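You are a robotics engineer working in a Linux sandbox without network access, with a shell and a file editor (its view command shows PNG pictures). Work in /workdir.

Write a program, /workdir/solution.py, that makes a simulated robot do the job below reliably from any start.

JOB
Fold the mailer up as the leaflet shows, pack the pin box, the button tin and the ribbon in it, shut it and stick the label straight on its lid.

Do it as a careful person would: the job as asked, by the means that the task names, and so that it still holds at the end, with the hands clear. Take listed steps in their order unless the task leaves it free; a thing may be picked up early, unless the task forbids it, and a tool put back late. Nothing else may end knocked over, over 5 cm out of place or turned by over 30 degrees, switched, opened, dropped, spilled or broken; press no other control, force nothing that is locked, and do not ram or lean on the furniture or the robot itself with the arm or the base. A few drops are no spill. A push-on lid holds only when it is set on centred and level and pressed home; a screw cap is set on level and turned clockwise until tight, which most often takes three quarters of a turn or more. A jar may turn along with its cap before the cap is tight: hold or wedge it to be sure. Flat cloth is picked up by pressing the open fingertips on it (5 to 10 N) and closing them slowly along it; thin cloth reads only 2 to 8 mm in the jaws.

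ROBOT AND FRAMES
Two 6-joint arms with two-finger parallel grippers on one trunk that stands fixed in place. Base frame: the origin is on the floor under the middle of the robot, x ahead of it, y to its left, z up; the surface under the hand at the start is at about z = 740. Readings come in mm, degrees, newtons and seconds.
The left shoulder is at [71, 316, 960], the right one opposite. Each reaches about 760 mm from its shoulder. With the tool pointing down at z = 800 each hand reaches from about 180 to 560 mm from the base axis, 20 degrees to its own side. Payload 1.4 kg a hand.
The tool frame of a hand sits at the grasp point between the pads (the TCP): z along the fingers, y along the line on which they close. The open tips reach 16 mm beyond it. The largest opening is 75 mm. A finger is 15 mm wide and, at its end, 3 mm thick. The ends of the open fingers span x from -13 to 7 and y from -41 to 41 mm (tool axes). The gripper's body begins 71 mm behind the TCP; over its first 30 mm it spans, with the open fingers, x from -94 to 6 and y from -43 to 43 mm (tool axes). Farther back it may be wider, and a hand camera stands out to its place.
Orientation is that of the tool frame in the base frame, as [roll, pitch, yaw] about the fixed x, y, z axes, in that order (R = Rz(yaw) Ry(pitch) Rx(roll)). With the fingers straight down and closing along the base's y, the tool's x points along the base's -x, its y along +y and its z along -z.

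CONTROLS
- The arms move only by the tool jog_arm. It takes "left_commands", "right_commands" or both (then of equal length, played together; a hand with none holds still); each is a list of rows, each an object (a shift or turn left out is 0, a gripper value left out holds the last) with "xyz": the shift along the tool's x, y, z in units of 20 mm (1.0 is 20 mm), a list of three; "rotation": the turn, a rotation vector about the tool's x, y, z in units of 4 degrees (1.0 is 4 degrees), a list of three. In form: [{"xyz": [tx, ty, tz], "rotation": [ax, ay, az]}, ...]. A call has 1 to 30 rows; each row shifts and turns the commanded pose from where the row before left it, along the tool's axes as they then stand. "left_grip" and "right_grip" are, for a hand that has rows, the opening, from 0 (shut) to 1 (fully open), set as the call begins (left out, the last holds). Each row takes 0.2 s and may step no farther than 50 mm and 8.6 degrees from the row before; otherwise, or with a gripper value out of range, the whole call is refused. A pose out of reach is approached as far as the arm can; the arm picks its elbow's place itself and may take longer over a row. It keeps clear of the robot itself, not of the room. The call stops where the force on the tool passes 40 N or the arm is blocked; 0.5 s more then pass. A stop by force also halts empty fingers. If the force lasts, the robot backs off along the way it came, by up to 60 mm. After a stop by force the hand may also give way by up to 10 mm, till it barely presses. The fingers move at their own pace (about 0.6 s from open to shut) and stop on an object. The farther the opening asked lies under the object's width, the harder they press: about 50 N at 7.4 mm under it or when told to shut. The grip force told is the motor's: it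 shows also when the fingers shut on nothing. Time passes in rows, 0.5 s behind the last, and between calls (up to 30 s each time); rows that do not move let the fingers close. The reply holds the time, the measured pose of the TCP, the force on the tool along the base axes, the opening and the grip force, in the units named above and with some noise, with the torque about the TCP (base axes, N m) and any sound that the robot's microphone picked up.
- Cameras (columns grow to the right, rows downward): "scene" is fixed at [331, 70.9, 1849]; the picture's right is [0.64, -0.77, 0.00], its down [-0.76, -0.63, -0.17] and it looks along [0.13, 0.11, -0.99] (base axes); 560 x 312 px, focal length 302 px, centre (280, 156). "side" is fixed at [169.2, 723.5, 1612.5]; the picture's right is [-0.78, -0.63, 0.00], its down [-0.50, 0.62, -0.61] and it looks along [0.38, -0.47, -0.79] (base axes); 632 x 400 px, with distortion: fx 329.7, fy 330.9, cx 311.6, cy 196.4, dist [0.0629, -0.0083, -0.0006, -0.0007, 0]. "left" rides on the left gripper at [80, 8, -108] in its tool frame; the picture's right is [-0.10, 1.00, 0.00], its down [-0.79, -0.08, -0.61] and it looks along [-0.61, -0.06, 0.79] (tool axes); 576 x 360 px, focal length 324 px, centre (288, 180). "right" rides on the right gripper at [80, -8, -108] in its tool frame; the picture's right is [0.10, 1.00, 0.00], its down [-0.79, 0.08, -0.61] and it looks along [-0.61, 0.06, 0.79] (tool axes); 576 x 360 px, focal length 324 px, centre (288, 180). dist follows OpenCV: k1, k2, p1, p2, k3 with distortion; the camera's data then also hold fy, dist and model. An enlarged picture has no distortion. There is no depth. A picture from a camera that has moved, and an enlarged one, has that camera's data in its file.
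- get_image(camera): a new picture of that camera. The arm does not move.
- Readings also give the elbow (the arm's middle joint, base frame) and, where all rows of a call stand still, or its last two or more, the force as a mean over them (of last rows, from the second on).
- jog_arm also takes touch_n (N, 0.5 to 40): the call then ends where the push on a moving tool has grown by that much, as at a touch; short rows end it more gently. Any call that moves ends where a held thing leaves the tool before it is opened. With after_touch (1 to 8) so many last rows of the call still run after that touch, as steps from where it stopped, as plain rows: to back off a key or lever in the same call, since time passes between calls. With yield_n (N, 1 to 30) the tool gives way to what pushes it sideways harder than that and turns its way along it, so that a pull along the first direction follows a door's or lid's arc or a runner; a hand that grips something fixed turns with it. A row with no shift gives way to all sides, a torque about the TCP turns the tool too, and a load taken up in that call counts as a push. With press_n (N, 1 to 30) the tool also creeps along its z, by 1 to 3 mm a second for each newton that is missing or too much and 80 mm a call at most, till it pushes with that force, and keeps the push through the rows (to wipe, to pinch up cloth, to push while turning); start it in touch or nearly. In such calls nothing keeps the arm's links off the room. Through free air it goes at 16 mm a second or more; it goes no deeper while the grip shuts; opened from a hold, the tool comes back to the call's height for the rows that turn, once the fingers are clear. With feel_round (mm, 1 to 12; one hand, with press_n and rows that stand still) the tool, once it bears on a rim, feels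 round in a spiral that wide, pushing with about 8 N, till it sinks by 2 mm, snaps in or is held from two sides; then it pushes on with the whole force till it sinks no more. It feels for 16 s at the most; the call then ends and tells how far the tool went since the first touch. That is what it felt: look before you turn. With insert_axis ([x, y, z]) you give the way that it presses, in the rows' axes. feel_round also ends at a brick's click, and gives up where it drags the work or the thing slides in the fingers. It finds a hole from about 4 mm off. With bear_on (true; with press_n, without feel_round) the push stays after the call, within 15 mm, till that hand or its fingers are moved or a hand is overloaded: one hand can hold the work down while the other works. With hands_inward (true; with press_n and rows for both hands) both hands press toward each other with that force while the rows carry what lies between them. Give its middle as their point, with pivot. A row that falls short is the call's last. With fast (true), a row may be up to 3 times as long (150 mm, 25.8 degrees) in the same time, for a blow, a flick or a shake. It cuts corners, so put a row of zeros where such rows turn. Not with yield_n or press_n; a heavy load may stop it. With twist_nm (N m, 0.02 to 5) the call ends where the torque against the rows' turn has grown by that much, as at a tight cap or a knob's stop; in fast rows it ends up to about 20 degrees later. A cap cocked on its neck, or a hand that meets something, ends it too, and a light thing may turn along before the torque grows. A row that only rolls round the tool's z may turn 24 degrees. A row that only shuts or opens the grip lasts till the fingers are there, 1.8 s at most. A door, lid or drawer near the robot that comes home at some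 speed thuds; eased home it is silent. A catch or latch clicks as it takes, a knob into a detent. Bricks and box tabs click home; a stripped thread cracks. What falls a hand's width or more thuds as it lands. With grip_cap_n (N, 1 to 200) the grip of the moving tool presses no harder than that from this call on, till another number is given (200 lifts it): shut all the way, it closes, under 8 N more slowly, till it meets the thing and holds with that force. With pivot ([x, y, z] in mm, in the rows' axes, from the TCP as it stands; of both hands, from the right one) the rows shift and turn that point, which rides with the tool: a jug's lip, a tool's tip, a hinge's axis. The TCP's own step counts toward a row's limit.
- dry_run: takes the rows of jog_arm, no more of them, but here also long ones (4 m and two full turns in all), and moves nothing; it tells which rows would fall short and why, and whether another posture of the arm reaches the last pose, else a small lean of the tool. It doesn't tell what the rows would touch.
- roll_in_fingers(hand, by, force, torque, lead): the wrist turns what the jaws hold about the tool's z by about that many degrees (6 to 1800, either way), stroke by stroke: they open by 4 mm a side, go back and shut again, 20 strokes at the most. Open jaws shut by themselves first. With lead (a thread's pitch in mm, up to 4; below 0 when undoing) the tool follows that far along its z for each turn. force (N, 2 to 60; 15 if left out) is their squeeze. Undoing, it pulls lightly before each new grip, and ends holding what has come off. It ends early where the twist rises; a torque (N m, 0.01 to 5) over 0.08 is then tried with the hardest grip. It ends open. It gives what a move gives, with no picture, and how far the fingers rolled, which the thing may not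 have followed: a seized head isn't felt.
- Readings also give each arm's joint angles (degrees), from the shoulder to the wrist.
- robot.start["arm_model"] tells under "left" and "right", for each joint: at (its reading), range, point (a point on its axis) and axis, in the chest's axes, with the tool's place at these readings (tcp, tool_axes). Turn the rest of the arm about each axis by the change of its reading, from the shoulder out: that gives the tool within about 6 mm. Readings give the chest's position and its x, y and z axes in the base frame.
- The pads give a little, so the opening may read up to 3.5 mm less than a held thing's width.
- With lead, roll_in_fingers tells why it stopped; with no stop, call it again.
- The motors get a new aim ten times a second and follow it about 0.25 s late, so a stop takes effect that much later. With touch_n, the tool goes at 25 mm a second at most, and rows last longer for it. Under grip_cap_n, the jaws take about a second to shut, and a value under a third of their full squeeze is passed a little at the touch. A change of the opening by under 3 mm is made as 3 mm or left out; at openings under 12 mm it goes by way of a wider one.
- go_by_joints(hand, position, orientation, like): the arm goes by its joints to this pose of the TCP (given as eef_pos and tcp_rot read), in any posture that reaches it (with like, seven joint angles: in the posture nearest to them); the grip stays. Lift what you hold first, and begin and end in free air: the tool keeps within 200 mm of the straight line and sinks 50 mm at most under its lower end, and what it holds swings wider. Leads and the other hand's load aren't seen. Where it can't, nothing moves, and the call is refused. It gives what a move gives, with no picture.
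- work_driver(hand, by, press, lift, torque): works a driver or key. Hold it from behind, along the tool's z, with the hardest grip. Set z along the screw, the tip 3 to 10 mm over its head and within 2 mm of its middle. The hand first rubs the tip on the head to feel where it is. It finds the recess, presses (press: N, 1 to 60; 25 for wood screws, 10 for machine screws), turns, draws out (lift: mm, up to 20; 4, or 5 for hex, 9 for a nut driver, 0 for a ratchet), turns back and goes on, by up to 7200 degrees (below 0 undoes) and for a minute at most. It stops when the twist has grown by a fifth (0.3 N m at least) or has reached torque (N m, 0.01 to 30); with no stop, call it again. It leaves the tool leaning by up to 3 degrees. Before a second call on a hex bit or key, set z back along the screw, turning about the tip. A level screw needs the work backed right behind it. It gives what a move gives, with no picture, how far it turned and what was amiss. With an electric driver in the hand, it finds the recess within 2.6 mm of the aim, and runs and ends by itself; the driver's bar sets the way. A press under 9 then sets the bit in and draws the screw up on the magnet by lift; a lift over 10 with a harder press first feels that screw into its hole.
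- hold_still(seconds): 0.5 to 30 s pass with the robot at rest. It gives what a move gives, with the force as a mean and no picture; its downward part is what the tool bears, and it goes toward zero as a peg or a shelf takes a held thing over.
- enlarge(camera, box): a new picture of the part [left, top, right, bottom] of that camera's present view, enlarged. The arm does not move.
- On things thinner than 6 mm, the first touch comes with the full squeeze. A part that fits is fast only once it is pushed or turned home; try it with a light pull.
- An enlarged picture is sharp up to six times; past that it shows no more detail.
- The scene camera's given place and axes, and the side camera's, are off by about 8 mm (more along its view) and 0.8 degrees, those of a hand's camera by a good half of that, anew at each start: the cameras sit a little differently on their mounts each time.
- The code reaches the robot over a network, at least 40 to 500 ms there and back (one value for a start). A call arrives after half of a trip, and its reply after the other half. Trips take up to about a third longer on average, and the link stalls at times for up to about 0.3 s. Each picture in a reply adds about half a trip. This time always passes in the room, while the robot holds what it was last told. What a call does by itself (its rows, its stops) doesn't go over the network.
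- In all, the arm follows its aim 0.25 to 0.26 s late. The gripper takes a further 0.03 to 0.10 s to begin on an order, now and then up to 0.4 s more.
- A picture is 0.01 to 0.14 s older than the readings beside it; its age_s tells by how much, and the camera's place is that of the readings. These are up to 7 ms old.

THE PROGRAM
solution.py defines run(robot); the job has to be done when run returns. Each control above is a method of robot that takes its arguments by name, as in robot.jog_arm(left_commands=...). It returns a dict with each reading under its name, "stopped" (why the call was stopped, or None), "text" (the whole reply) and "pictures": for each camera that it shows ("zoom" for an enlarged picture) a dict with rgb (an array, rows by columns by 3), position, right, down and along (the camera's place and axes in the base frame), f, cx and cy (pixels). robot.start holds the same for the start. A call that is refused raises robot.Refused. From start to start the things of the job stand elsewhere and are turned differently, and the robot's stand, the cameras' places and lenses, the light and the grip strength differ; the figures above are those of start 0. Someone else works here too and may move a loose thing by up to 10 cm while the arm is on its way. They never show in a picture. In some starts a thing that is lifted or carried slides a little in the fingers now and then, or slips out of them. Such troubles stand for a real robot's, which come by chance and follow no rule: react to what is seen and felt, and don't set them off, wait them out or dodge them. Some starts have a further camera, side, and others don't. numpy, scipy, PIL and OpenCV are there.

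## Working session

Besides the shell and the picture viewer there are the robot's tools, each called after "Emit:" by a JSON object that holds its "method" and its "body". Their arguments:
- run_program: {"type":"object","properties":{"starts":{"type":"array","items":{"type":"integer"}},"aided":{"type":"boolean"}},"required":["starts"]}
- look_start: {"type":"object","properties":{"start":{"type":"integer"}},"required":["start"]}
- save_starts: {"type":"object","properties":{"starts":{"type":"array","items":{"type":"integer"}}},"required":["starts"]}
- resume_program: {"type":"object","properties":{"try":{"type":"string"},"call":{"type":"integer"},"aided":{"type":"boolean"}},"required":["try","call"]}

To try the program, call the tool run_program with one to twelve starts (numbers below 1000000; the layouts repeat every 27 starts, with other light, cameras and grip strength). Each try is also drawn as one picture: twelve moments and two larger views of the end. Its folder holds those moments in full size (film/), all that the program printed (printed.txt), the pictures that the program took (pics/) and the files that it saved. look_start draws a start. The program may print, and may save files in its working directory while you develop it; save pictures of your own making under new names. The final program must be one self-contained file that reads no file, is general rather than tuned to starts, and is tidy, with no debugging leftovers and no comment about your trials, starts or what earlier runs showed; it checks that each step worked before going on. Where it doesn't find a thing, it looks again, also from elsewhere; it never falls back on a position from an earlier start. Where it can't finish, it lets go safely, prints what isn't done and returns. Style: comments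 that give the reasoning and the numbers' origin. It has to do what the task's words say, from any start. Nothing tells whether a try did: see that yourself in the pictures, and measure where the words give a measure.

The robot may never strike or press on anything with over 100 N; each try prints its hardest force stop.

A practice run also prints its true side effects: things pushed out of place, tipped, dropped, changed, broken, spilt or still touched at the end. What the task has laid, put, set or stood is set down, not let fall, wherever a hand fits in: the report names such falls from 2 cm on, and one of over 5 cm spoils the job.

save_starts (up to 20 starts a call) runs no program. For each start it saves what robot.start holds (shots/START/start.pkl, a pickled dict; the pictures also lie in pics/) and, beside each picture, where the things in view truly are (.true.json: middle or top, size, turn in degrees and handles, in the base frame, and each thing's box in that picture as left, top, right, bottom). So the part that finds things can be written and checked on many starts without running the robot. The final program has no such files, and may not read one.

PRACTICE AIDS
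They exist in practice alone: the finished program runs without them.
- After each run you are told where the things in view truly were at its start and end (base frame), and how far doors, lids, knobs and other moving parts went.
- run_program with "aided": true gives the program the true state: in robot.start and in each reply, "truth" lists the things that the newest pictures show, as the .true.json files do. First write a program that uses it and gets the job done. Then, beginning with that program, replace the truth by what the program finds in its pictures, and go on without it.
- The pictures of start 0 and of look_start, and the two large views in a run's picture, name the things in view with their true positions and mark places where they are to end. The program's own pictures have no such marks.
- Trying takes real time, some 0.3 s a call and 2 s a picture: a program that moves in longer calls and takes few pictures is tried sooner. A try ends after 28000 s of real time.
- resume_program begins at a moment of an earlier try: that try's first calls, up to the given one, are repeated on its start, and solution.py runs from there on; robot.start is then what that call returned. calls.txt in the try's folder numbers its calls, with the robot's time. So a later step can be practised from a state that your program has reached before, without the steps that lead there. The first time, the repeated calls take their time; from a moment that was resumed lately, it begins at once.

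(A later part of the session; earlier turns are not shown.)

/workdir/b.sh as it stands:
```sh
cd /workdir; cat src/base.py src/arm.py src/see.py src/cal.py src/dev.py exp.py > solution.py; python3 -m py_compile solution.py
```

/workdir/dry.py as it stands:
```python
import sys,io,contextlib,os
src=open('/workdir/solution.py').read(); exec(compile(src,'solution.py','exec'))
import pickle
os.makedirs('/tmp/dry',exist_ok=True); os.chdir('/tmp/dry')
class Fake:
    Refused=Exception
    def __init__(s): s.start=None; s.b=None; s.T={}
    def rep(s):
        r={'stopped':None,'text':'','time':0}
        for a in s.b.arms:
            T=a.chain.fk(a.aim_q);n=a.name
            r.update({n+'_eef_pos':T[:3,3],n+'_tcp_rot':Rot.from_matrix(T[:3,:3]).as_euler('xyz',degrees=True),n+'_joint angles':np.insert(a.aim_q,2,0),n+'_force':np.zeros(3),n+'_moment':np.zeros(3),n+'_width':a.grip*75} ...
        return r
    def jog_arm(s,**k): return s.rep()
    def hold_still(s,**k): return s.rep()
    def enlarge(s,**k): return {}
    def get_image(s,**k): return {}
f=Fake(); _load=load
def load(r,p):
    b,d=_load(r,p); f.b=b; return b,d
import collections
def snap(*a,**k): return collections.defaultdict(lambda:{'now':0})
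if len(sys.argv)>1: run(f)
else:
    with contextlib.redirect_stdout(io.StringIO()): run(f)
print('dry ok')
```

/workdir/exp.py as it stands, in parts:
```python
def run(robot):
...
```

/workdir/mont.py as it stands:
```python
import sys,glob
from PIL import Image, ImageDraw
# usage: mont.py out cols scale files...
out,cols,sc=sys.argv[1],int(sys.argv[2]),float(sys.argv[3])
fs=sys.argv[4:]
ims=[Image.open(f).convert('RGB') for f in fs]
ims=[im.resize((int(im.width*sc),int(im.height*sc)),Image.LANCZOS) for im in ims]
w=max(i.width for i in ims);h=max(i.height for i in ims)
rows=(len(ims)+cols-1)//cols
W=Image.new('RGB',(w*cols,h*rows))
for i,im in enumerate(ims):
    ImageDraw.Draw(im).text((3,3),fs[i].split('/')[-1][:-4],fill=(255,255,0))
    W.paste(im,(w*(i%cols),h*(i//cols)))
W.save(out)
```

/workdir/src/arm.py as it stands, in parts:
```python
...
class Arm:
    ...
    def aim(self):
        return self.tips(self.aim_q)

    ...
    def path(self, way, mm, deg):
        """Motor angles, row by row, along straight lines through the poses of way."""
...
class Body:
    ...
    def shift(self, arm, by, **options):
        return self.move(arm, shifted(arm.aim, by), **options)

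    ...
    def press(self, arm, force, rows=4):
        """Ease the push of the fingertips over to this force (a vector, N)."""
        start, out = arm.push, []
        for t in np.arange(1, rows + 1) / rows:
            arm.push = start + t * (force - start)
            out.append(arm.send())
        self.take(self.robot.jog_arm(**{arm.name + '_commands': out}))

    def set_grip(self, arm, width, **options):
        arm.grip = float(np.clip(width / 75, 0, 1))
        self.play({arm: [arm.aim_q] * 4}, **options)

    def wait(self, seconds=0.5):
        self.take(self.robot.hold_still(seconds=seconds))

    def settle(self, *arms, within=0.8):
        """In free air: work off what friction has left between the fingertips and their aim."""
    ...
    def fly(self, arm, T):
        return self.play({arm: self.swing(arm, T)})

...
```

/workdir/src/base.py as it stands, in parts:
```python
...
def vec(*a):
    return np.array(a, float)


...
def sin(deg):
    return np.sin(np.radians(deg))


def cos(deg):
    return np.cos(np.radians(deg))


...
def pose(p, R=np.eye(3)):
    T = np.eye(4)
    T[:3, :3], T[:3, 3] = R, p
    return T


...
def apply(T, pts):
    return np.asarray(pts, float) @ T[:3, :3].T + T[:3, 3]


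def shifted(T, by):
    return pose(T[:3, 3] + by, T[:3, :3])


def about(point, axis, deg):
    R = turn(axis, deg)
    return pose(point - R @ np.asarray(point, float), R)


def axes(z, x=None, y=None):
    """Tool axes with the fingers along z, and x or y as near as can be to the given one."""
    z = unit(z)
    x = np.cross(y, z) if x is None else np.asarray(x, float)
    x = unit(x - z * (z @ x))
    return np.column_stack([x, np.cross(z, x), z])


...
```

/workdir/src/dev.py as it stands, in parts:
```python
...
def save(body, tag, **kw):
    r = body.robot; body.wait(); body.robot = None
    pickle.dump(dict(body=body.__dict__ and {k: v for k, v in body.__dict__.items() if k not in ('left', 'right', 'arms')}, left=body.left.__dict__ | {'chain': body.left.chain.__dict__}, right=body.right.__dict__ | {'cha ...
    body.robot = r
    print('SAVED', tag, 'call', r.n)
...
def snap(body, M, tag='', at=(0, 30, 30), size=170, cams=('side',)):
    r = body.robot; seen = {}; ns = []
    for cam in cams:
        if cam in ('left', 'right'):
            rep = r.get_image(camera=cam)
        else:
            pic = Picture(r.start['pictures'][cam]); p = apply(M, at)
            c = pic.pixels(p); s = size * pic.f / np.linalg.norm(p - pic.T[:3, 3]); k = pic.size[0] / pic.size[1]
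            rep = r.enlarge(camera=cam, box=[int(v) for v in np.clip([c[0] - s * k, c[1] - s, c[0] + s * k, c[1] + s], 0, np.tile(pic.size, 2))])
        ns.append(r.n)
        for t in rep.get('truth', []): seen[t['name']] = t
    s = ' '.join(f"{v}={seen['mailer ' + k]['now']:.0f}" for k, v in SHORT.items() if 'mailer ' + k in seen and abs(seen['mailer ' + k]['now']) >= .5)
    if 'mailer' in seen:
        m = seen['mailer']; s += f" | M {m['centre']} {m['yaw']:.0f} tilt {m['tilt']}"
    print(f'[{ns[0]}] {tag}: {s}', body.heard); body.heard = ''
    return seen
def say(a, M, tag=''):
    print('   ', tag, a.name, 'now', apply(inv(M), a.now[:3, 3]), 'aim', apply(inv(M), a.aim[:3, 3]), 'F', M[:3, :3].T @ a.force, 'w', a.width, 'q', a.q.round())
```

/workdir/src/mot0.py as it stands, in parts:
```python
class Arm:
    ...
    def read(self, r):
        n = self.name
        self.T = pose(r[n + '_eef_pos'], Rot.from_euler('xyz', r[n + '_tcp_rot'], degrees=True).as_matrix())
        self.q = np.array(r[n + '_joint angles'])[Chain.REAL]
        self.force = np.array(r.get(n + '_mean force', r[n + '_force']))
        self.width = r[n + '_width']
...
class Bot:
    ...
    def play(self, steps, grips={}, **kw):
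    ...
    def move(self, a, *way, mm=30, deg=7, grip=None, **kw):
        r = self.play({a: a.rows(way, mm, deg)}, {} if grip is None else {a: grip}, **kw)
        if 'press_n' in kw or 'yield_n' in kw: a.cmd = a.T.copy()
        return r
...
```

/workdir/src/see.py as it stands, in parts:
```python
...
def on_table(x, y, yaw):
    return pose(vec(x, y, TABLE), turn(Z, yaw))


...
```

Emit:
{"method": "resume_program", "body": {"try": "008_start2", "call": 61, "aided": true}}

```text
start 2: the program ran to its end; ended at 198 s after 41 calls; force stops 0; side effects: none; picture: runs/014_start2/film.png
truly, at the start (base frame, mm): mailer middle [342.0, -5.0, 741.0], turned -86.0 degrees; pin box middle [394.0, 351.0, 756.0], turned 142.0 degrees; mailer inside top [346.0, -5.0, 743.0], turned -86.0 degrees; button tin middle [448.0, 407.0, 756.0], turned 124.0 degrees; ribbon middle [339.0, 294.0, 756.0], turned 156.0 degrees; label middle [576.0, -270.0, 815.0], turned -113.0 degrees; mailer front wall middle [263.0, -11.0, 741.0], turned to 0.0 degrees (shut 90.0, open 0.0); mailer right front ear middle [273.0, -122.0, 741.0], turned to -0.0 degrees (shut 90.0, open 0.0); mailer right outer wall middle [351.0, -129.0, 741.0], turned to -0.0 degrees (shut 90.0, open 0.0); mailer left front ear middle [256.0, 100.0, 741.0], turned to -0.0 degrees (shut 90.0, open 0.0); mailer back wall middle [422.0, 1.0, 741.0], turned to -0.0 degrees (shut 90.0, open 0.0); mailer right wall top middle [354.0, -162.0, 741.0], turned to -0.0 degrees (shut 90.0, open 0.0); mailer left outer wall middle [333.0, 119.0, 741.0], turned to -0.0 degrees (shut 90.0, open 0.0); mailer right back ear middle [428.0, -110.0, 741.0], turned to 0.0 degrees (shut 90.0, open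 0.0); mailer right inner wall middle [356.0, -195.0, 741.0], turned to -0.0 degrees (shut 90.0, open 0.0); mailer left wall top middle [330.0, 153.0, 741.0], turned to -0.0 degrees (shut 90.0, open 0.0)
truly, at the end (base frame, mm): mailer middle [342.0, -1.0, 742.0], turned -86.0 degrees; pin box middle [394.0, 351.0, 756.0], turned 142.0 degrees; mailer inside top [346.0, -1.0, 743.0], turned -86.0 degrees; button tin middle [448.0, 407.0, 756.0], turned 124.0 degrees; ribbon middle [339.0, 294.0, 756.0], turned 156.0 degrees; label middle [576.0, -270.0, 815.0], turned -113.0 degrees; mailer right wall top middle [353.0, -159.0, 742.0], turned to -0.5 degrees (shut 90.0, open 0.0); mailer right inner wall middle [355.0, -192.0, 744.0], turned to 5.5 degrees (shut 90.0, open 0.0); mailer right outer wall middle [351.0, -125.0, 742.0], turned to 0.0 degrees (shut 90.0, open 0.0); mailer right front ear middle [272.0, -118.0, 742.0], turned to 0.0 degrees (shut 90.0, open 0.0); mailer right back ear middle [428.0, -107.0, 742.0], turned to 0.0 degrees (shut 90.0, open 0.0); mailer front wall middle [263.0, -7.0, 742.0], turned to 0.0 degrees (shut 90.0, open 0.0); mailer back wall middle [422.0, 4.0, 742.0], turned to -0.0 degrees (shut 90.0, open 0.0); mailer right lid wing middle [506.0, -95.0, 742.0], turned to 0.0 degrees (shut 90.0, open 0.0); mailer lid middle [500.0, 9.0, 741.0], turned to 0.0 degrees (shut 90.0, open 0.0); mailer left front ear middle [257.0, 104.0, 742.0], turned to 0.0 degrees (shut 90.0, open 0.0)
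truly, parts that move: mailer front wall turns from 90 (shut) to 0 (open) degrees: 0 at the start, 0 to 0 on the way, 0 at the end; mailer right front ear turns from 90 (shut) to 0 (open) degrees: -0 at the start, -0 to -0 on the way, 0 at the end; mailer right outer wall turns from 90 (shut) to 0 (open) degrees: -0 at the start, -0.1 to 0.1 on the way, 0 at the end; mailer left front ear turns from 90 (shut) to 0 (open) degrees: -0 at the start, -0 to -0 on the way, 0 at the end; mailer back wall turns from 90 (shut) to 0 (open) degrees: -0 at the start, -0 to -0 on the way, -0 at the end; mailer right wall top turns from 90 (shut) to 0 (open) degrees: -0 at the start, -1.1 to 9.6 on the way, -0.5 at the end; mailer left outer wall turns from 90 (shut) to 0 (open) degrees: -0 at the start, -0 to -0 on the way, -0 at the end; mailer right back ear turns from 90 (shut) to 0 (open) degrees: 0 at the start, 0 to 0 on the way, 0 at the end
     right now [192.7 -26.6   1.1] aim [190.5 -24.1   1.5] F [-0.2 -0.4 12.3] w 69.6 q [ 16.  33. 119.  29.  84.  13.]
[70] down:  | M [342.0, -5.0, 741.0] -86 tilt 0 
     right now [194.3 -27.1   0.7] aim [190.5 -24.1   1.5] F [ 0.4 -0.2 11.8] w 59.7 q [ 16.  33. 119.  29.  85.  13.]
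[73] shut:  | M [342.0, -7.0, 742.0] -86 tilt 0 
     right now [192.1 -27.    6.2] aim [190.1 -24.1   7.1] F [ 3.2 -3.   9.5] w 59.4 q [ 21.  34. 115.  35.  94.  18.]
[76] arc 10: RT=2 RI=8 | M [342.0, -7.0, 742.0] -86 tilt 0 
     right now [190.2 -26.9  11.5] aim [189.  -24.1  12.5] F [ 3.  -2.2  9.9] w 59.4 q [ 26.  37. 110.  41. 102.  24.]
[79] arc 20: RT=7 RI=13 | M [342.0, -7.0, 742.0] -86 tilt 0 
     right now [186.9 -27.5  16.6] aim [186.9 -24.   17.6] F [ 3.6 -1.7  9. ] w 59.1 q [ 30.  41. 104.  49. 110.  31.]
[82] arc 30: RT=10 RI=21 | M [342.0, -7.0, 742.0] -86 tilt 0 
     right now [183.6 -28.1  19.2] aim [183.9 -24.   22.3] F [ 2.4 -1.4  8.4] w 54.5 q [ 35.  48.  97.  58. 117.  38.]
[85] arc 40: RT=-1 RI=6 | M [342.0, -4.0, 742.0] -86 tilt 0 
     right now [180.2 -28.2  22.9] aim [180.1 -24.   26.4] F [ 2.1 -2.2  8.2] w 54.5 q [ 38.  55.  88.  70. 123.  46.]
[88] arc 50: RT=-1 RI=6 | M [342.0, -4.0, 742.0] -86 tilt 0 
[91] open: RT=-0 RI=6 | M [342.0, -4.0, 742.0] -86 tilt 0 
[95] away: RT=-0 RI=6 | M [342.0, -1.0, 742.0] -86 tilt 0 
[98] 5s: RT=-0 RI=6 | M [342.0, -1.0, 742.0] -86 tilt 0 
[101] 35s: RT=-0 RI=6 | M [342.0, -1.0, 742.0] -86 tilt 0
```

```bash
cd /workdir && ls runs/014_start2/pics | grep png | tr '\n' ' '; cd runs/014_start2/pics; python3 ../../../mont.py /workdir/m1.png 3 0.8 073*.png 079*.png 082*.png 074*.png 080*.png 083*.png; sed -n 60,90p ../calls.txt | cut -c1-100
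```

```text
090_zoom.png 091_right.png 094_zoom.png 095_right.png 097_zoom.png 098_right.png 100_zoom.png 101_right.png 104_zoom.png 105_right.png 107_zoom.png 108_right.png 110_zoom.png 111_right.png 113_zoom.png 115_right.png 118_zoom.png 119_right.png 122_zoom.png 123_right.png 126_zoom.png 127_right.png 60 116.0 s jog_arm
61 118.5 s hold_still
62 120.3 s jog_arm
63 123.7 s jog_arm
64 125.1 s jog_arm
65 126.3 s jog_arm
66 127.6 s jog_arm
67 128.8 s jog_arm
68 130.2 s jog_arm
69 131.8 s jog_arm
70 132.1 s enlarge
71 132.6 s get_image
72 139.9 s jog_arm
73 140.2 s enlarge
74 140.6 s get_image
75 142.4 s jog_arm
76 142.7 s enlarge
77 143.1 s get_image
78 144.8 s jog_arm
79 145.1 s enlarge
80 145.6 s get_image
81 147.3 s jog_arm
82 147.6 s enlarge
83 148.1 s get_image
84 149.8 s jog_arm
85 150.1 s enlarge
86 150.6 s get_image
87 152.3 s jog_arm
88 152.6 s enlarge
89 153.0 s get_image
90 155.0 s jog_armTraceback (most recent call last):
  File "/workdir/runs/014_start2/pics/../../../mont.py", line 6, in <module>
    ims=[Image.open(f).convert('RGB') for f in fs]
         ~~~~~~~~~~^^^
    fp = builtins.open(filename, "rb")
FileNotFoundError: [Errno 2] No such file or directory: '073*.png'
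```

View /workdir/m1.png

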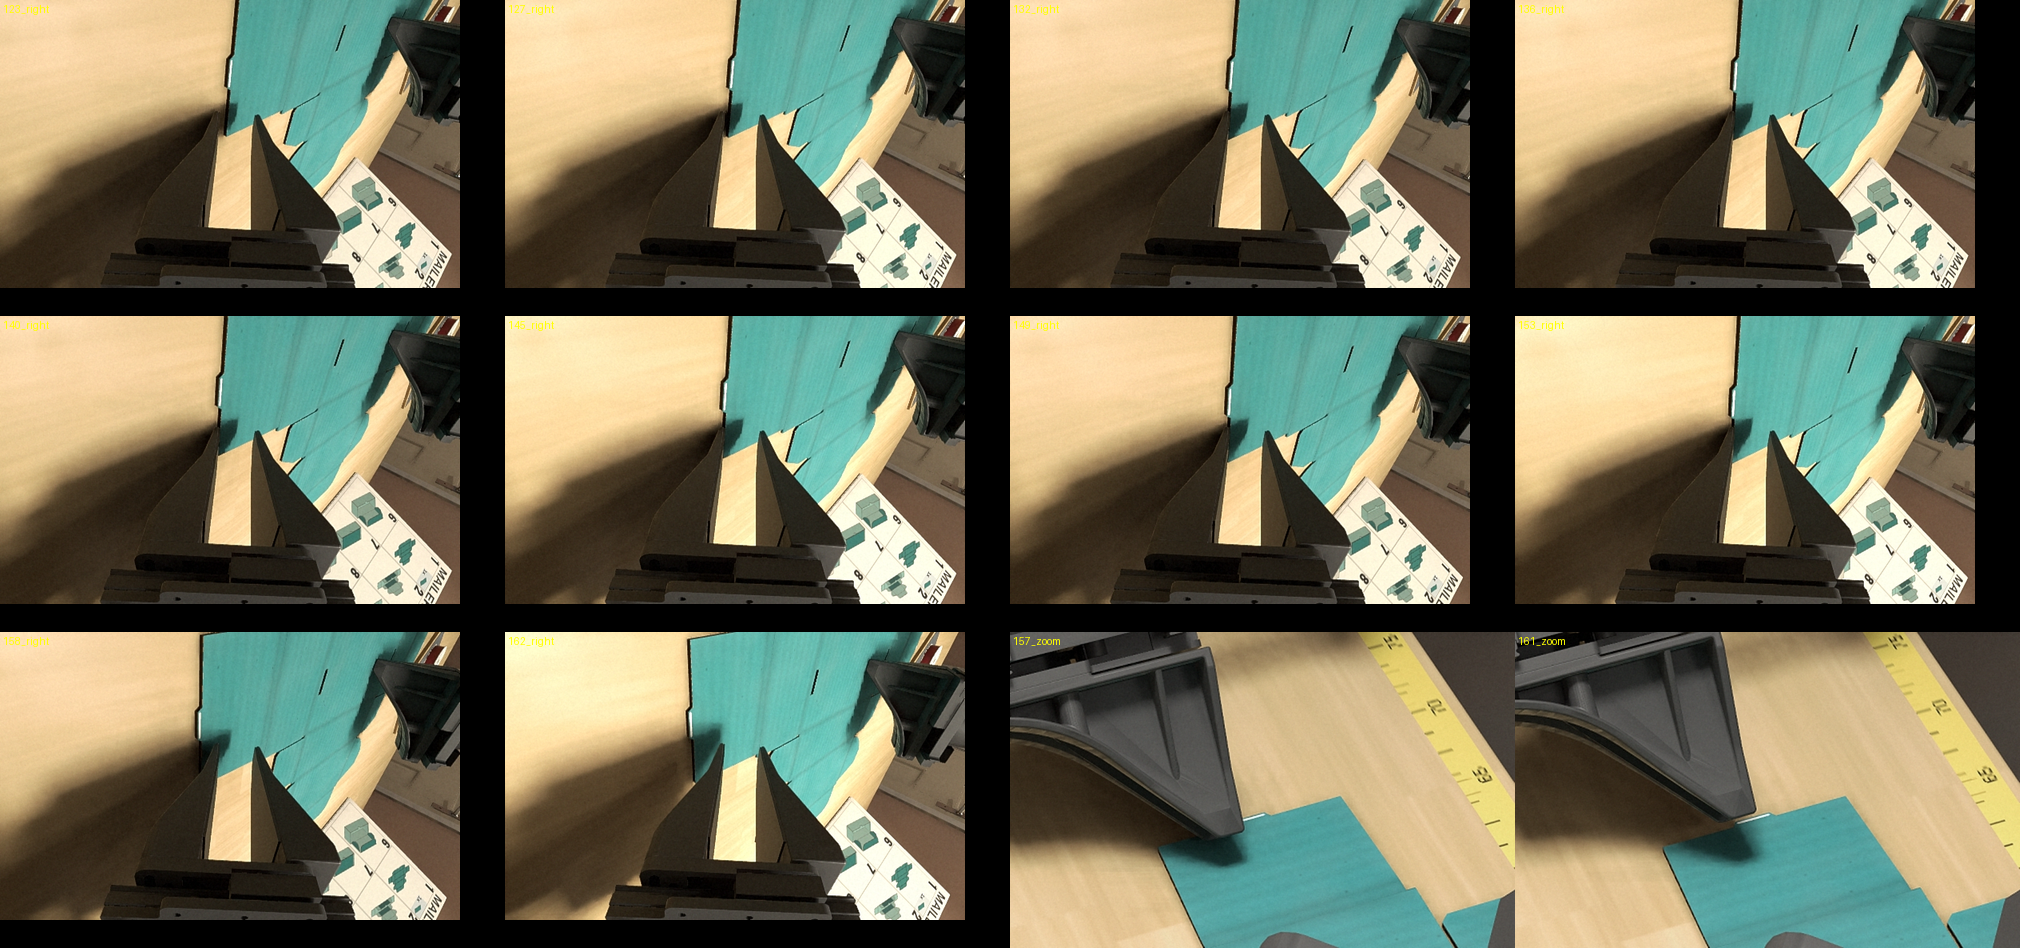

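```bash
cd /workdir && python3 - <<'EOF'
s=open('src/dev.py').read()
s=s.replace("        ns.append(r.n)\n","        ns.append(r.n)\n        for p in rep.get('pictures', {}).values(): cv2.imwrite(f's{ns[0]:03d}_{cam}.jpg', p['rgb'][..., ::-1])\n")
open('src/dev.py','w').write(s)
EOF
cat > v.py <<'EOF'
# python3 v.py RUN(prefix or 'last') cams(comma) cols scale n1 n2 ...  -> m1.png
import sys,glob,os,subprocess
run,cams,cols,scale,*ns=sys.argv[1:]
d=sorted(glob.glob('/workdir/runs/*'))[-1] if run=='last' else sorted(glob.glob(f'/workdir/runs/{run}*'))[0]
fs=[]
for c in cams.split(','):
    fs+= [f for n in ns for f in glob.glob(f'{d}/s{int(n):03d}_{c}.jpg')] if ns else sorted(glob.glob(f'{d}/s*_{c}.jpg'))
if os.path.exists('/workdir/m1.png'): os.remove('/workdir/m1.png')
subprocess.run(['python3','/workdir/mont.py','/workdir/m1.png',cols,scale]+fs); print(len(fs))
EOF
cd runs/014_start2/pics; rm /workdir/m1.png; python3 ../../../mont.py /workdir/m1.png 3 0.7 094*.png 104*.png 107*.png 095*.png 105*.png 108*.png
```

```text
(no output)
```

View /workdir/m1.png

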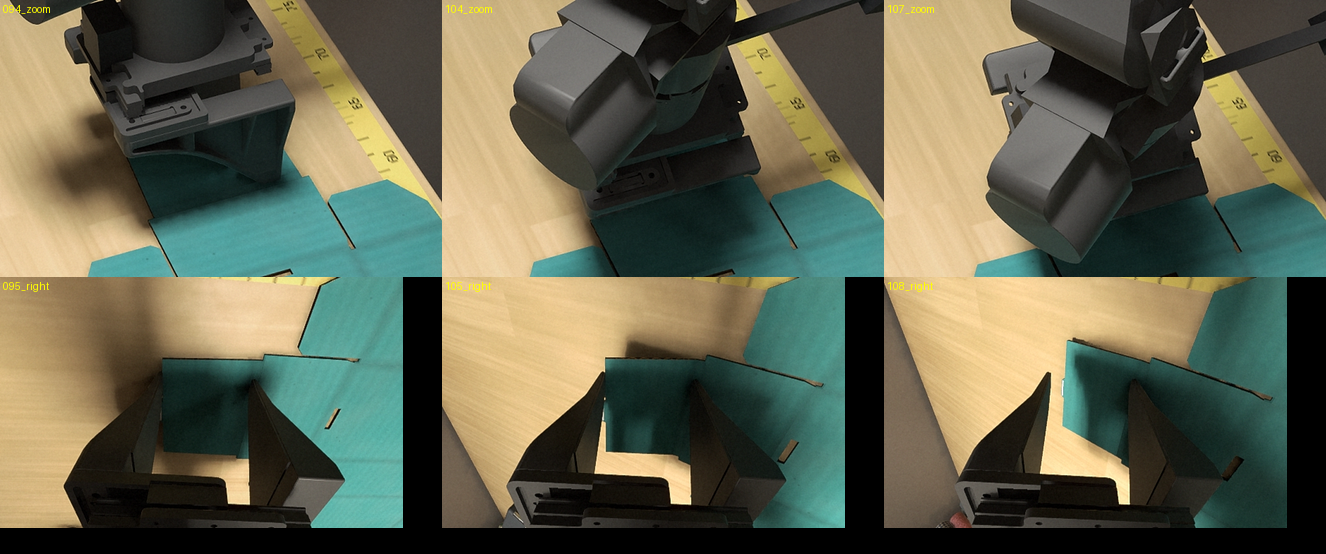

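```bash
cd /workdir
cat > exp.py <<'EOF'
def run(robot):
    body, d = load(robot, '/workdir/runs/008_start2/cal.pkl'); M = d['M']; L, R = body.arms
    P = lambda p, Rm: M @ pose(p, Rm)
    U = M[:3, 0]; V = M[:3, 1]
    sn = lambda t: snap(body, M, t, at=(40, -60, 30), size=80, cams=('side',))
    Rr = axes(vec(0, sin(2.5), -cos(2.5)), x=X)
    body.set_grip(R, 72)
    T = P((40, -78.5, 1.5), Rr)
    body.fly(R, shifted(T, 60 * Z)); body.move(R, shifted(T, 8 * Z)); body.settle(R)
    body.move(R, T, mm=4); body.press(R, -12 * Z); say(R, M); sn('down')
    R.grip = 55 / 75
    body.play({R: [R.aim_q] * 4}, grip_cap_n=8); say(R, M); sn('shut')
    T = P((40, -110 + R.width / 2, 1.5), Rr)
    H = apply(M, (0, -110 + R.width + 2, 3))
    body.move(R, *[about(H, -U, th) @ T for th in range(5, 41, 5)], deg=5); say(R, M); sn('arc')
    body.set_grip(R, 75); sn('open')
    body.press(R, 0 * Z); body.shift(R, -20 * R.aim[:3, 2]); sn('away')
    Rv = axes(-Z, x=X)
    T = P((40, -78, 3), Rv)
    body.move(R, shifted(T, 60 * Z)); body.move(R, T, mm=10); body.press(R, -8 * Z); sn('down')
    R.grip = 0
    body.play({R: [R.aim_q] * 2}, grip_cap_n=4); say(R, M); sn('shut')
    w = R.width
    body.move(R, *[about(apply(M, (0, -44, 3)), -U, th) @ T for th in range(5, 31, 5)], deg=5); say(R, M); sn('arc')
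    body.set_grip(R, 75); sn('open')
    body.press(R, 0 * Z); body.shift(R, -70 * R.aim[:3, 2]); sn('away')
    save(body, 'a', M=M)
EOF
sh b.sh && python3 dry.py v
```

```text
     right now [ 40.1 -78.6   1.5] aim [ 40.1 -78.6   1.5] F [0. 0. 0.] w 72.0 q [ 55.  35. 114.  30.  89. -38.]
     right now [ 40.1 -78.6   1.5] aim [ 40.1 -78.6   1.5] F [0. 0. 0.] w 54.99999999999999 q [ 55.  35. 114.  30.  89. -38.]
     right now [ 40.  -76.6  20.8] aim [ 40.  -76.6  20.8] F [0. 0. 0.] w 54.99999999999999 q [ 42.  61.  71.  80.  64. -57.]
     right now [ 40.1 -78.    3. ] aim [ 40.1 -78.    3. ] F [0. 0. 0.] w 0 q [ 54.  36. 112.  33.  87. -39.]
     right now [ 40.  -73.5  20. ] aim [ 40.  -73.5  20. ] F [0. 0. 0.] w 0 q [ 44.  55.  79.  71.  68. -53.]
SAVED a call 80
dry ok
```

Emit:
{"method": "resume_program", "body": {"try": "008_start2", "call": 61, "aided": true}}

```text
start 2: the program ran to its end; ended at 174 s after 34 calls; force stops 0; side effects: none; picture: runs/015_start2/film.png
truly, at the start (base frame, mm): mailer middle [342.0, -5.0, 741.0], turned -86.0 degrees; pin box middle [394.0, 351.0, 756.0], turned 142.0 degrees; mailer inside top [346.0, -5.0, 743.0], turned -86.0 degrees; button tin middle [448.0, 407.0, 756.0], turned 124.0 degrees; ribbon middle [339.0, 294.0, 756.0], turned 156.0 degrees; label middle [576.0, -270.0, 815.0], turned -113.0 degrees; mailer front wall middle [263.0, -11.0, 741.0], turned to 0.0 degrees (shut 90.0, open 0.0); mailer right front ear middle [273.0, -122.0, 741.0], turned to -0.0 degrees (shut 90.0, open 0.0); mailer right outer wall middle [351.0, -129.0, 741.0], turned to -0.0 degrees (shut 90.0, open 0.0); mailer left front ear middle [256.0, 100.0, 741.0], turned to -0.0 degrees (shut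 90.0, open 0.0); mailer back wall middle [422.0, 1.0, 741.0], turned to -0.0 degrees (shut 90.0, open 0.0); mailer right wall top middle [354.0, -162.0, 741.0], turned to -0.0 degrees (shut 90.0, open 0.0); mailer left outer wall middle [333.0, 119.0, 741.0], turned to -0.0 degrees (shut 90.0, open 0.0); mailer right back ear middle [428.0, -110.0, 741.0], turned to 0.0 degrees (shut 90.0, open 0.0); mailer right inner wall middle [356.0, -195.0, 741.0], turned to -0.0 degrees (shut 90.0, open 0.0); mailer left wall top middle [330.0, 153.0, 741.0], turned to -0.0 degrees (shut 90.0, open 0.0)
truly, at the end (base frame, mm): mailer middle [343.0, -5.0, 742.0], turned -85.0 degrees; pin box middle [394.0, 351.0, 756.0], turned 142.0 degrees; mailer inside top [347.0, -5.0, 743.0], turned -85.0 degrees; button tin middle [448.0, 407.0, 756.0], turned 124.0 degrees; ribbon middle [339.0, 294.0, 756.0], turned 156.0 degrees; label middle [576.0, -270.0, 815.0], turned -113.0 degrees; mailer front wall middle [265.0, -12.0, 746.0], turned to 8.0 degrees (shut 90.0, open 0.0); mailer right front ear middle [275.0, -122.0, 746.0], turned to 0.0 degrees (shut 90.0, open 0.0); mailer right outer wall middle [353.0, -129.0, 742.0], turned to 0.0 degrees (shut 90.0, open 0.0); mailer back wall middle [423.0, 1.0, 742.0], turned to -0.0 degrees (shut 90.0, open 0.0); mailer right wall top middle [356.0, -163.0, 742.0], turned to -0.0 degrees (shut 90.0, open 0.0); mailer right back ear middle [430.0, -110.0, 742.0], turned to 0.0 degrees (shut 90.0, open 0.0); mailer left front ear middle [257.0, 99.0, 746.0], turned to 0.0 degrees (shut 90.0, open 0.0); mailer right inner wall middle [359.0, -195.0, 742.0], turned to -0.0 degrees (shut 90.0, open 0.0); mailer left outer wall middle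 [334.0, 118.0, 742.0], turned to 0.1 degrees (shut 90.0, open 0.0); mailer left back ear middle [412.0, 112.0, 742.0], turned to 0.0 degrees (shut 90.0, open 0.0)
truly, parts that move: mailer front wall turns from 90 (shut) to 0 (open) degrees: 0 at the start, 0 to 8.1 on the way, 8 at the end; mailer right front ear turns from 90 (shut) to 0 (open) degrees: -0 at the start, -0 to -0 on the way, 0 at the end; mailer right outer wall turns from 90 (shut) to 0 (open) degrees: -0 at the start, -0 to -0 on the way, 0 at the end; mailer left front ear turns from 90 (shut) to 0 (open) degrees: -0 at the start, -0 to -0 on the way, 0 at the end; mailer back wall turns from 90 (shut) to 0 (open) degrees: -0 at the start, -0 to -0 on the way, -0 at the end; mailer right wall top turns from 90 (shut) to 0 (open) degrees: -0 at the start, -0 to -0 on the way, -0 at the end; mailer left outer wall turns from 90 (shut) to 0 (open) degrees: -0 at the start, -0 to 0.1 on the way, 0.1 at the end; mailer right back ear turns from 90 (shut) to 0 (open) degrees: 0 at the start, 0 to 0 on the way, 0 at the end
     right now [ 38.3 -80.8   0.7] aim [ 40.1 -78.6   1.5] F [ 1.4  1.2 15.1] w 71.9 q [ 55.  35. 114.  30.  88. -38.]
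[72] down:  | M [342.0, -5.0, 741.0] -86 tilt 0 
     right now [ 39.1 -80.5   0.4] aim [ 40.1 -78.6   1.5] F [ 1.1 -2.  16. ] w 63.4 q [ 55.  35. 114.  30.  88. -38.]
[74] shut:  | M [341.0, -5.0, 742.0] -86 tilt 0 
     right now [ 40.4 -68.7  17.9] aim [ 40.  -71.4  23.5] F [-0.  -2.7 11.5] w 54.5 q [ 42.  62.  68.  81.  66. -58.]
[76] arc: F=7 | M [340.0, -5.0, 742.0] -86 tilt 0 
[78] open: F=7 | M [340.0, -5.0, 742.0] -86 tilt 0 
[81] away: F=7 | M [340.0, -5.0, 742.0] -86 tilt 0 
[85] down: F=7 | M [340.0, -5.0, 741.0] -86 tilt 0 
     right now [ 39.8 -77.5   1.8] aim [ 40.1 -78.    3. ] F [ 0.9 -2.1 11.7] w 69.0 q [ 54.  36. 112.  33.  87. -38.]
[87] shut: F=7 | M [340.0, -5.0, 741.0] -86 tilt 0 
     right now [ 39.6 -67.9  11.7] aim [ 40.  -73.5  20. ] F [ 1.9 -4.3  7.8] w 36.0 q [ 44.  56.  79.  69.  69. -54.]
[89] arc: F=8 | M [338.0, -5.0, 742.0] -86 tilt 0 
[91] open: F=8 | M [339.0, -6.0, 742.0] -86 tilt 0 
[94] away: F=8 | M [343.0, -5.0, 742.0] -85 tilt 0 
SAVED a call 95
```

```bash
cd /workdir && cat >> src/dev.py <<'EOF'
def true_M(seen):
    a, b = [seen[k] for k in seen if k == 'mailer'][0], None
    return on_table(a['centre'][0], a['centre'][1], a['yaw'])
EOF
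cat > exp.py <<'EOF'
def run(robot):
    body, d = load(robot, '/workdir/runs/015_start2/a.pkl'); M = d['M']; L, R = body.arms
    P = lambda p, Rm: M @ pose(p, Rm)
    U = M[:3, 0]; V = M[:3, 1]
    sn = lambda t: snap(body, M, t, at=(40, -60, 30), size=80, cams=('side', 'right'))
    Rr = axes(vec(0, sin(2.5), -cos(2.5)), x=X)
    T = P((40, -77.5, 1.5), Rr)
    body.move(R, shifted(T, 60 * Z)); body.move(R, shifted(T, 15 * Z)); body.settle(R)
    body.move(R, T, mm=4); body.press(R, -12 * Z); say(R, M); sn('down')
    R.grip = 55 / 75
    body.play({R: [R.aim_q] * 4}, grip_cap_n=8); say(R, M)
    body.play({R: [R.aim_q] * 1}, grip_cap_n=4); say(R, M); sn('shut')
    T = P((40, -110 + R.width / 2, 1.5), Rr)
    H = apply(M, (0, -110 + R.width + 2, 3))
    for th in (10, 20, 30, 40):
        body.move(R, about(H, -U, th) @ T, deg=5); say(R, M); sn(f'arc {th}')
    body.set_grip(R, 75); sn('open')
    body.press(R, 0 * Z); body.shift(R, 80 * Z); sn('away')
    Rv = axes(-Z, x=X)
    T = P((40, -72, 4), Rv)
    body.move(R, shifted(T, 80 * Z)); body.move(R, T, mm=10); sn('down')
    R.grip = 0
    T = P((40, -49, 4), Rv)
    body.move(R, T, mm=5, grip_cap_n=15); say(R, M); sn('shut')
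    for th in (0, 10, 20, 30):
        body.set_grip(R, 0)
        body.move(R, about(apply(M, (0, -49, 1.5)), -U, th) @ T, deg=5); say(R, M); sn(f'arc {th}')
        body.set_grip(R, 70); sn('open')
    body.shift(R, -70 * R.aim[:3, 2]); sn('away')
    save(body, 'a', M=M)
EOF
sh b.sh && python3 dry.py
```

```text
Traceback (most recent call last):
  File "/workdir/dry.py", line 25, in <module>
    with contextlib.redirect_stdout(io.StringIO()): run(f)
                                                    ~~~^^^
  File "solution.py", line 669, in run
  File "solution.py", line 294, in shift
  File "solution.py", line 291, in move
  File "solution.py", line 236, in path
Trouble: the right arm cannot reach [270. -54. 841.]
```

Emit:
{"method": "resume_program", "body": {"try": "015_start2", "call": 95, "aided": true}}

```text
start 2: the program crashed; ended at 209 s after 31 calls; force stops 0; side effects: mailer is still touched; mailer front is still touched; picture: runs/016_start2/film.png
truly, at the start (base frame, mm): mailer middle [342.0, -5.0, 741.0], turned -86.0 degrees; pin box middle [394.0, 351.0, 756.0], turned 142.0 degrees; mailer inside top [346.0, -5.0, 743.0], turned -86.0 degrees; button tin middle [448.0, 407.0, 756.0], turned 124.0 degrees; ribbon middle [339.0, 294.0, 756.0], turned 156.0 degrees; label middle [576.0, -270.0, 815.0], turned -113.0 degrees; mailer front wall middle [263.0, -11.0, 741.0], turned to 0.0 degrees (shut 90.0, open 0.0); mailer right front ear middle [273.0, -122.0, 741.0], turned to -0.0 degrees (shut 90.0, open 0.0); mailer right outer wall middle [351.0, -129.0, 741.0], turned to -0.0 degrees (shut 90.0, open 0.0); mailer left front ear middle [256.0, 100.0, 741.0], turned to -0.0 degrees (shut 90.0, open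 0.0); mailer back wall middle [422.0, 1.0, 741.0], turned to -0.0 degrees (shut 90.0, open 0.0); mailer right wall top middle [354.0, -162.0, 741.0], turned to -0.0 degrees (shut 90.0, open 0.0); mailer left outer wall middle [333.0, 119.0, 741.0], turned to -0.0 degrees (shut 90.0, open 0.0); mailer right back ear middle [428.0, -110.0, 741.0], turned to 0.0 degrees (shut 90.0, open 0.0); mailer right inner wall middle [356.0, -195.0, 741.0], turned to -0.0 degrees (shut 90.0, open 0.0); mailer left wall top middle [330.0, 153.0, 741.0], turned to -0.0 degrees (shut 90.0, open 0.0)
truly, at the end (base frame, mm): mailer middle [344.0, -5.0, 742.0], turned -85.0 degrees; pin box middle [394.0, 351.0, 756.0], turned 142.0 degrees; mailer inside top [348.0, -5.0, 743.0], turned -85.0 degrees; button tin middle [448.0, 407.0, 756.0], turned 124.0 degrees; ribbon middle [339.0, 294.0, 756.0], turned 156.0 degrees; label middle [576.0, -270.0, 815.0], turned -113.0 degrees; mailer front wall middle [266.0, -11.0, 747.0], turned to 10.7 degrees (shut 90.0, open 0.0); mailer right front ear middle [276.0, -122.0, 747.0], turned to 0.0 degrees (shut 90.0, open 0.0); mailer right outer wall middle [354.0, -129.0, 742.0], turned to 0.0 degrees (shut 90.0, open 0.0); mailer right wall top middle [357.0, -162.0, 742.0], turned to 0.0 degrees (shut 90.0, open 0.0); mailer left front ear middle [258.0, 100.0, 747.0], turned to 0.0 degrees (shut 90.0, open 0.0); mailer back wall middle [424.0, 1.0, 742.0], turned to -0.0 degrees (shut 90.0, open 0.0); mailer right back ear middle [431.0, -110.0, 742.0], turned to 0.0 degrees (shut 90.0, open 0.0); mailer right inner wall middle [359.0, -195.0, 742.0], turned to 0.0 degrees (shut 90.0, open 0.0); mailer left outer wall middle [334.0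, 119.0, 742.0], turned to 0.0 degrees (shut 90.0, open 0.0); mailer left wall top middle [331.0, 152.0, 742.0], turned to -0.0 degrees (shut 90.0, open 0.0)
truly, parts that move: mailer front wall turns from 90 (shut) to 0 (open) degrees: 0 at the start, 0 to 35.9 on the way, 10.7 at the end; mailer right front ear turns from 90 (shut) to 0 (open) degrees: -0 at the start, -0 to -0 on the way, 0 at the end; mailer right outer wall turns from 90 (shut) to 0 (open) degrees: -0 at the start, -0 to -0 on the way, 0 at the end; mailer left front ear turns from 90 (shut) to 0 (open) degrees: -0 at the start, -0 to -0 on the way, 0 at the end; mailer back wall turns from 90 (shut) to 0 (open) degrees: -0 at the start, -0 to -0 on the way, -0 at the end; mailer right wall top turns from 90 (shut) to 0 (open) degrees: -0 at the start, -0 to -0 on the way, 0 at the end; mailer left outer wall turns from 90 (shut) to 0 (open) degrees: -0 at the start, -0 to 0.1 on the way, 0 at the end; mailer right back ear turns from 90 (shut) to 0 (open) degrees: 0 at the start, 0 to 0 on the way, 0 at the end
     right now [ 40.7 -79.1   0.5] aim [ 40.1 -77.6   1.5] F [ 0.7 -0.2 17.1] w 74.9 q [ 55.  35. 114.  30.  88. -38.]
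[105] down: F=8 | M [343.0, -5.0, 742.0] -85 tilt 0 
     right now [ 40.8 -78.2   0.5] aim [ 40.1 -77.6   1.5] F [-0.8 -0.3 16.1] w 65.3 q [ 55.  35. 114.  30.  88. -38.]
     right now [ 40.8 -78.2   0.5] aim [ 40.1 -77.6   1.5] F [-0.7 -0.3 16.6] w 65.3 q [ 55.  35. 114.  30.  88. -38.]
[109] shut: F=8 | M [341.0, -5.0, 741.0] -86 tilt 0 
     right now [ 41.1 -76.9   5.6] aim [ 40.  -77.1   7.5] F [ 0.5 -3.9 13.3] w 65.0 q [ 52.  40. 105.  41.  83. -42.]
[112] arc 10: F=18 | M [341.0, -5.0, 741.0] -86 tilt 0 
     right now [ 41.  -75.1  11. ] aim [ 40.  -75.8  13.4] F [ 0.5 -3.5 12.9] w 62.0 q [ 48.  46.  94.  54.  76. -47.]
[115] arc 20: F=26 | M [342.0, -5.0, 741.0] -86 tilt 0 
     right now [ 41.2 -72.9  15.7] aim [ 40.  -73.5  19. ] F [ 1.3 -3.3 11.8] w 61.4 q [ 45.  53.  83.  67.  71. -52.]
[118] arc 30: F=11 | M [344.0, -5.0, 742.0] -85 tilt 0 
     right now [ 41.5 -69.   17.4] aim [ 40.  -70.2  24.1] F [-0.3 -2.6 12.7] w 53.5 q [ 42.  63.  68.  82.  65. -58.]
[121] arc 40: F=11 | M [344.0, -5.0, 742.0] -85 tilt 0 
[124] open: F=11 | M [344.0, -5.0, 742.0] -85 tilt 0 
Traceback (most recent call last):
  File "solution.py", line 669, in run
    body.press(R, 0 * Z); body.shift(R, 80 * Z); sn('away')
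                          ~~~~~~~~~~^^^^^^^^^^^
  File "solution.py", line 294, in shift
    return self.move(arm, shifted(arm.aim, by), **options)
           ~~~~~~~~~^^^^^^^^^^^^^^^^^^^^^^^^^^^^^^^^^^^^^^
  File "solution.py", line 291, in move
    return self.play({arm: arm.path(way, mm, deg)}, **options)
                           ~~~~~~~~^^^^^^^^^^^^^^
  File "solution.py", line 236, in path
    raise Trouble(f'the {self.name} arm cannot reach {B[:3, 3].round()}')
<run_path>.Trouble: the right arm cannot reach [277. -53. 844.]
```

```bash
cd /workdir && python3 v.py last side,right 4 0.65 109 112 115 118
```

```text
8
```

View /workdir/m1.png

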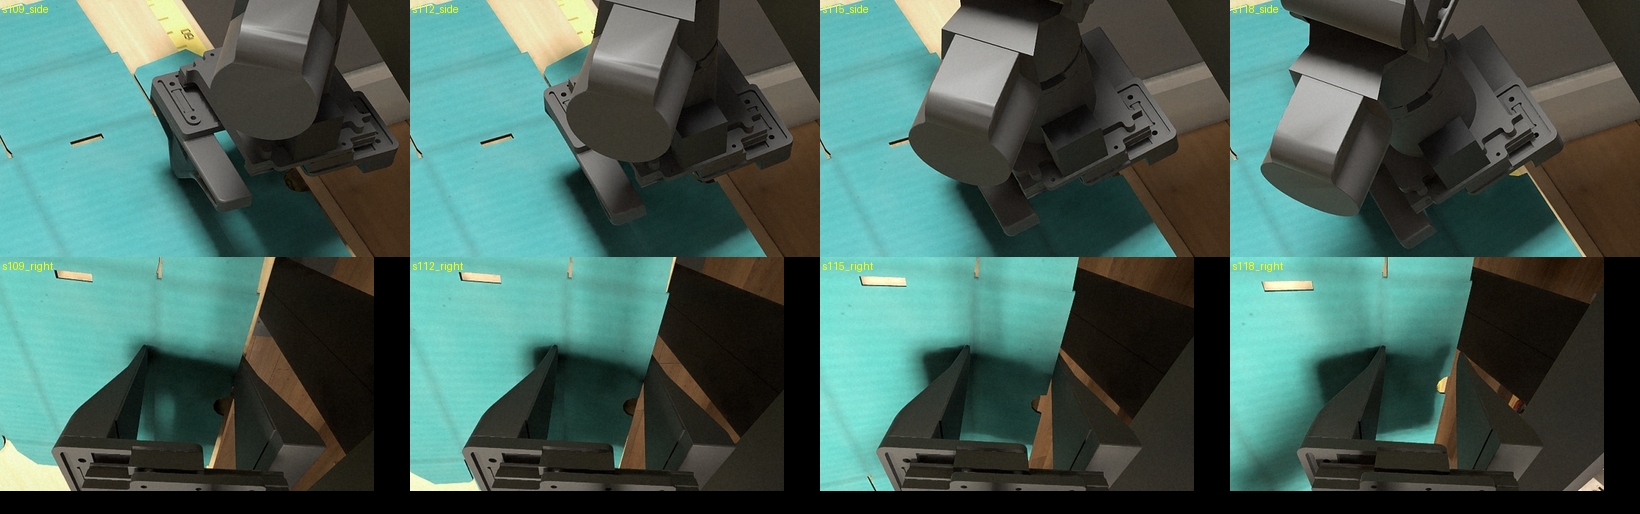

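```bash
cd /workdir && cat > exp.py <<'EOF'
def run(robot):
    body, d = load(robot, '/workdir/runs/015_start2/a.pkl'); M = d['M']; L, R = body.arms
    P = lambda p, Rm: M @ pose(p, Rm)
    U = M[:3, 0]; V = M[:3, 1]
    sn = lambda t: snap(body, M, t, at=(20, -50, 30), size=100, cams=('left',))
    Rl = axes(vec(sin(35), 0, -cos(35)), x=-X)
    body.set_grip(L, 75)
    body.fly(L, P((-100, 0, 100), Rl)); body.move(L, P((-100, 0, 6), Rl), mm=15); body.press(L, -15 * Z)
    body.set_grip(R, 0)
    def at(th, r, tilt, back=4.5):
        return P(vec(50, -49 - r * cos(th) - back * sin(th), 1.5 + r * sin(th) - back * cos(th)), axes(vec(0, sin(tilt), -cos(tilt)), x=X))
    A = at(0, 70, 40, back=-1)
    body.move(R, shifted(A, 50 * Z)); body.move(R, A, mm=10); say(R, M); body.press(R, -2 * Z)
    body.move(R, at(0, 55, 40, back=-1), mm=4); say(R, M); sn('under'); R.push = 0 * Z
    last = 10
    tl = lambda t: np.interp(t, [0, 30, 90, 150], [40, 40, 15, 10])
    rr = lambda t: np.interp(t, [10, 30], [55, 45])
    for th in (45, 60, 90, 105, 120, 135):
        body.move(R, *[at(t, rr(t), tl(t)) for t in np.arange(last, th + 1, 5)], mm=8); say(R, M)
        sn(f'at {th}')
        if th in (60, 120): body.wait(10)
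        last = max(15, th - 70)
        body.move(R, *[at(t, rr(t), tl(t)) for t in np.arange(th, last - 1, -10)], mm=15)
        sn('released')
    body.wait(30); sn('30s')
    body.shift(R, 100 * Z)
    save(body, 'a', M=M)
EOF
sh b.sh && python3 dry.py
```

```text
dry ok
```

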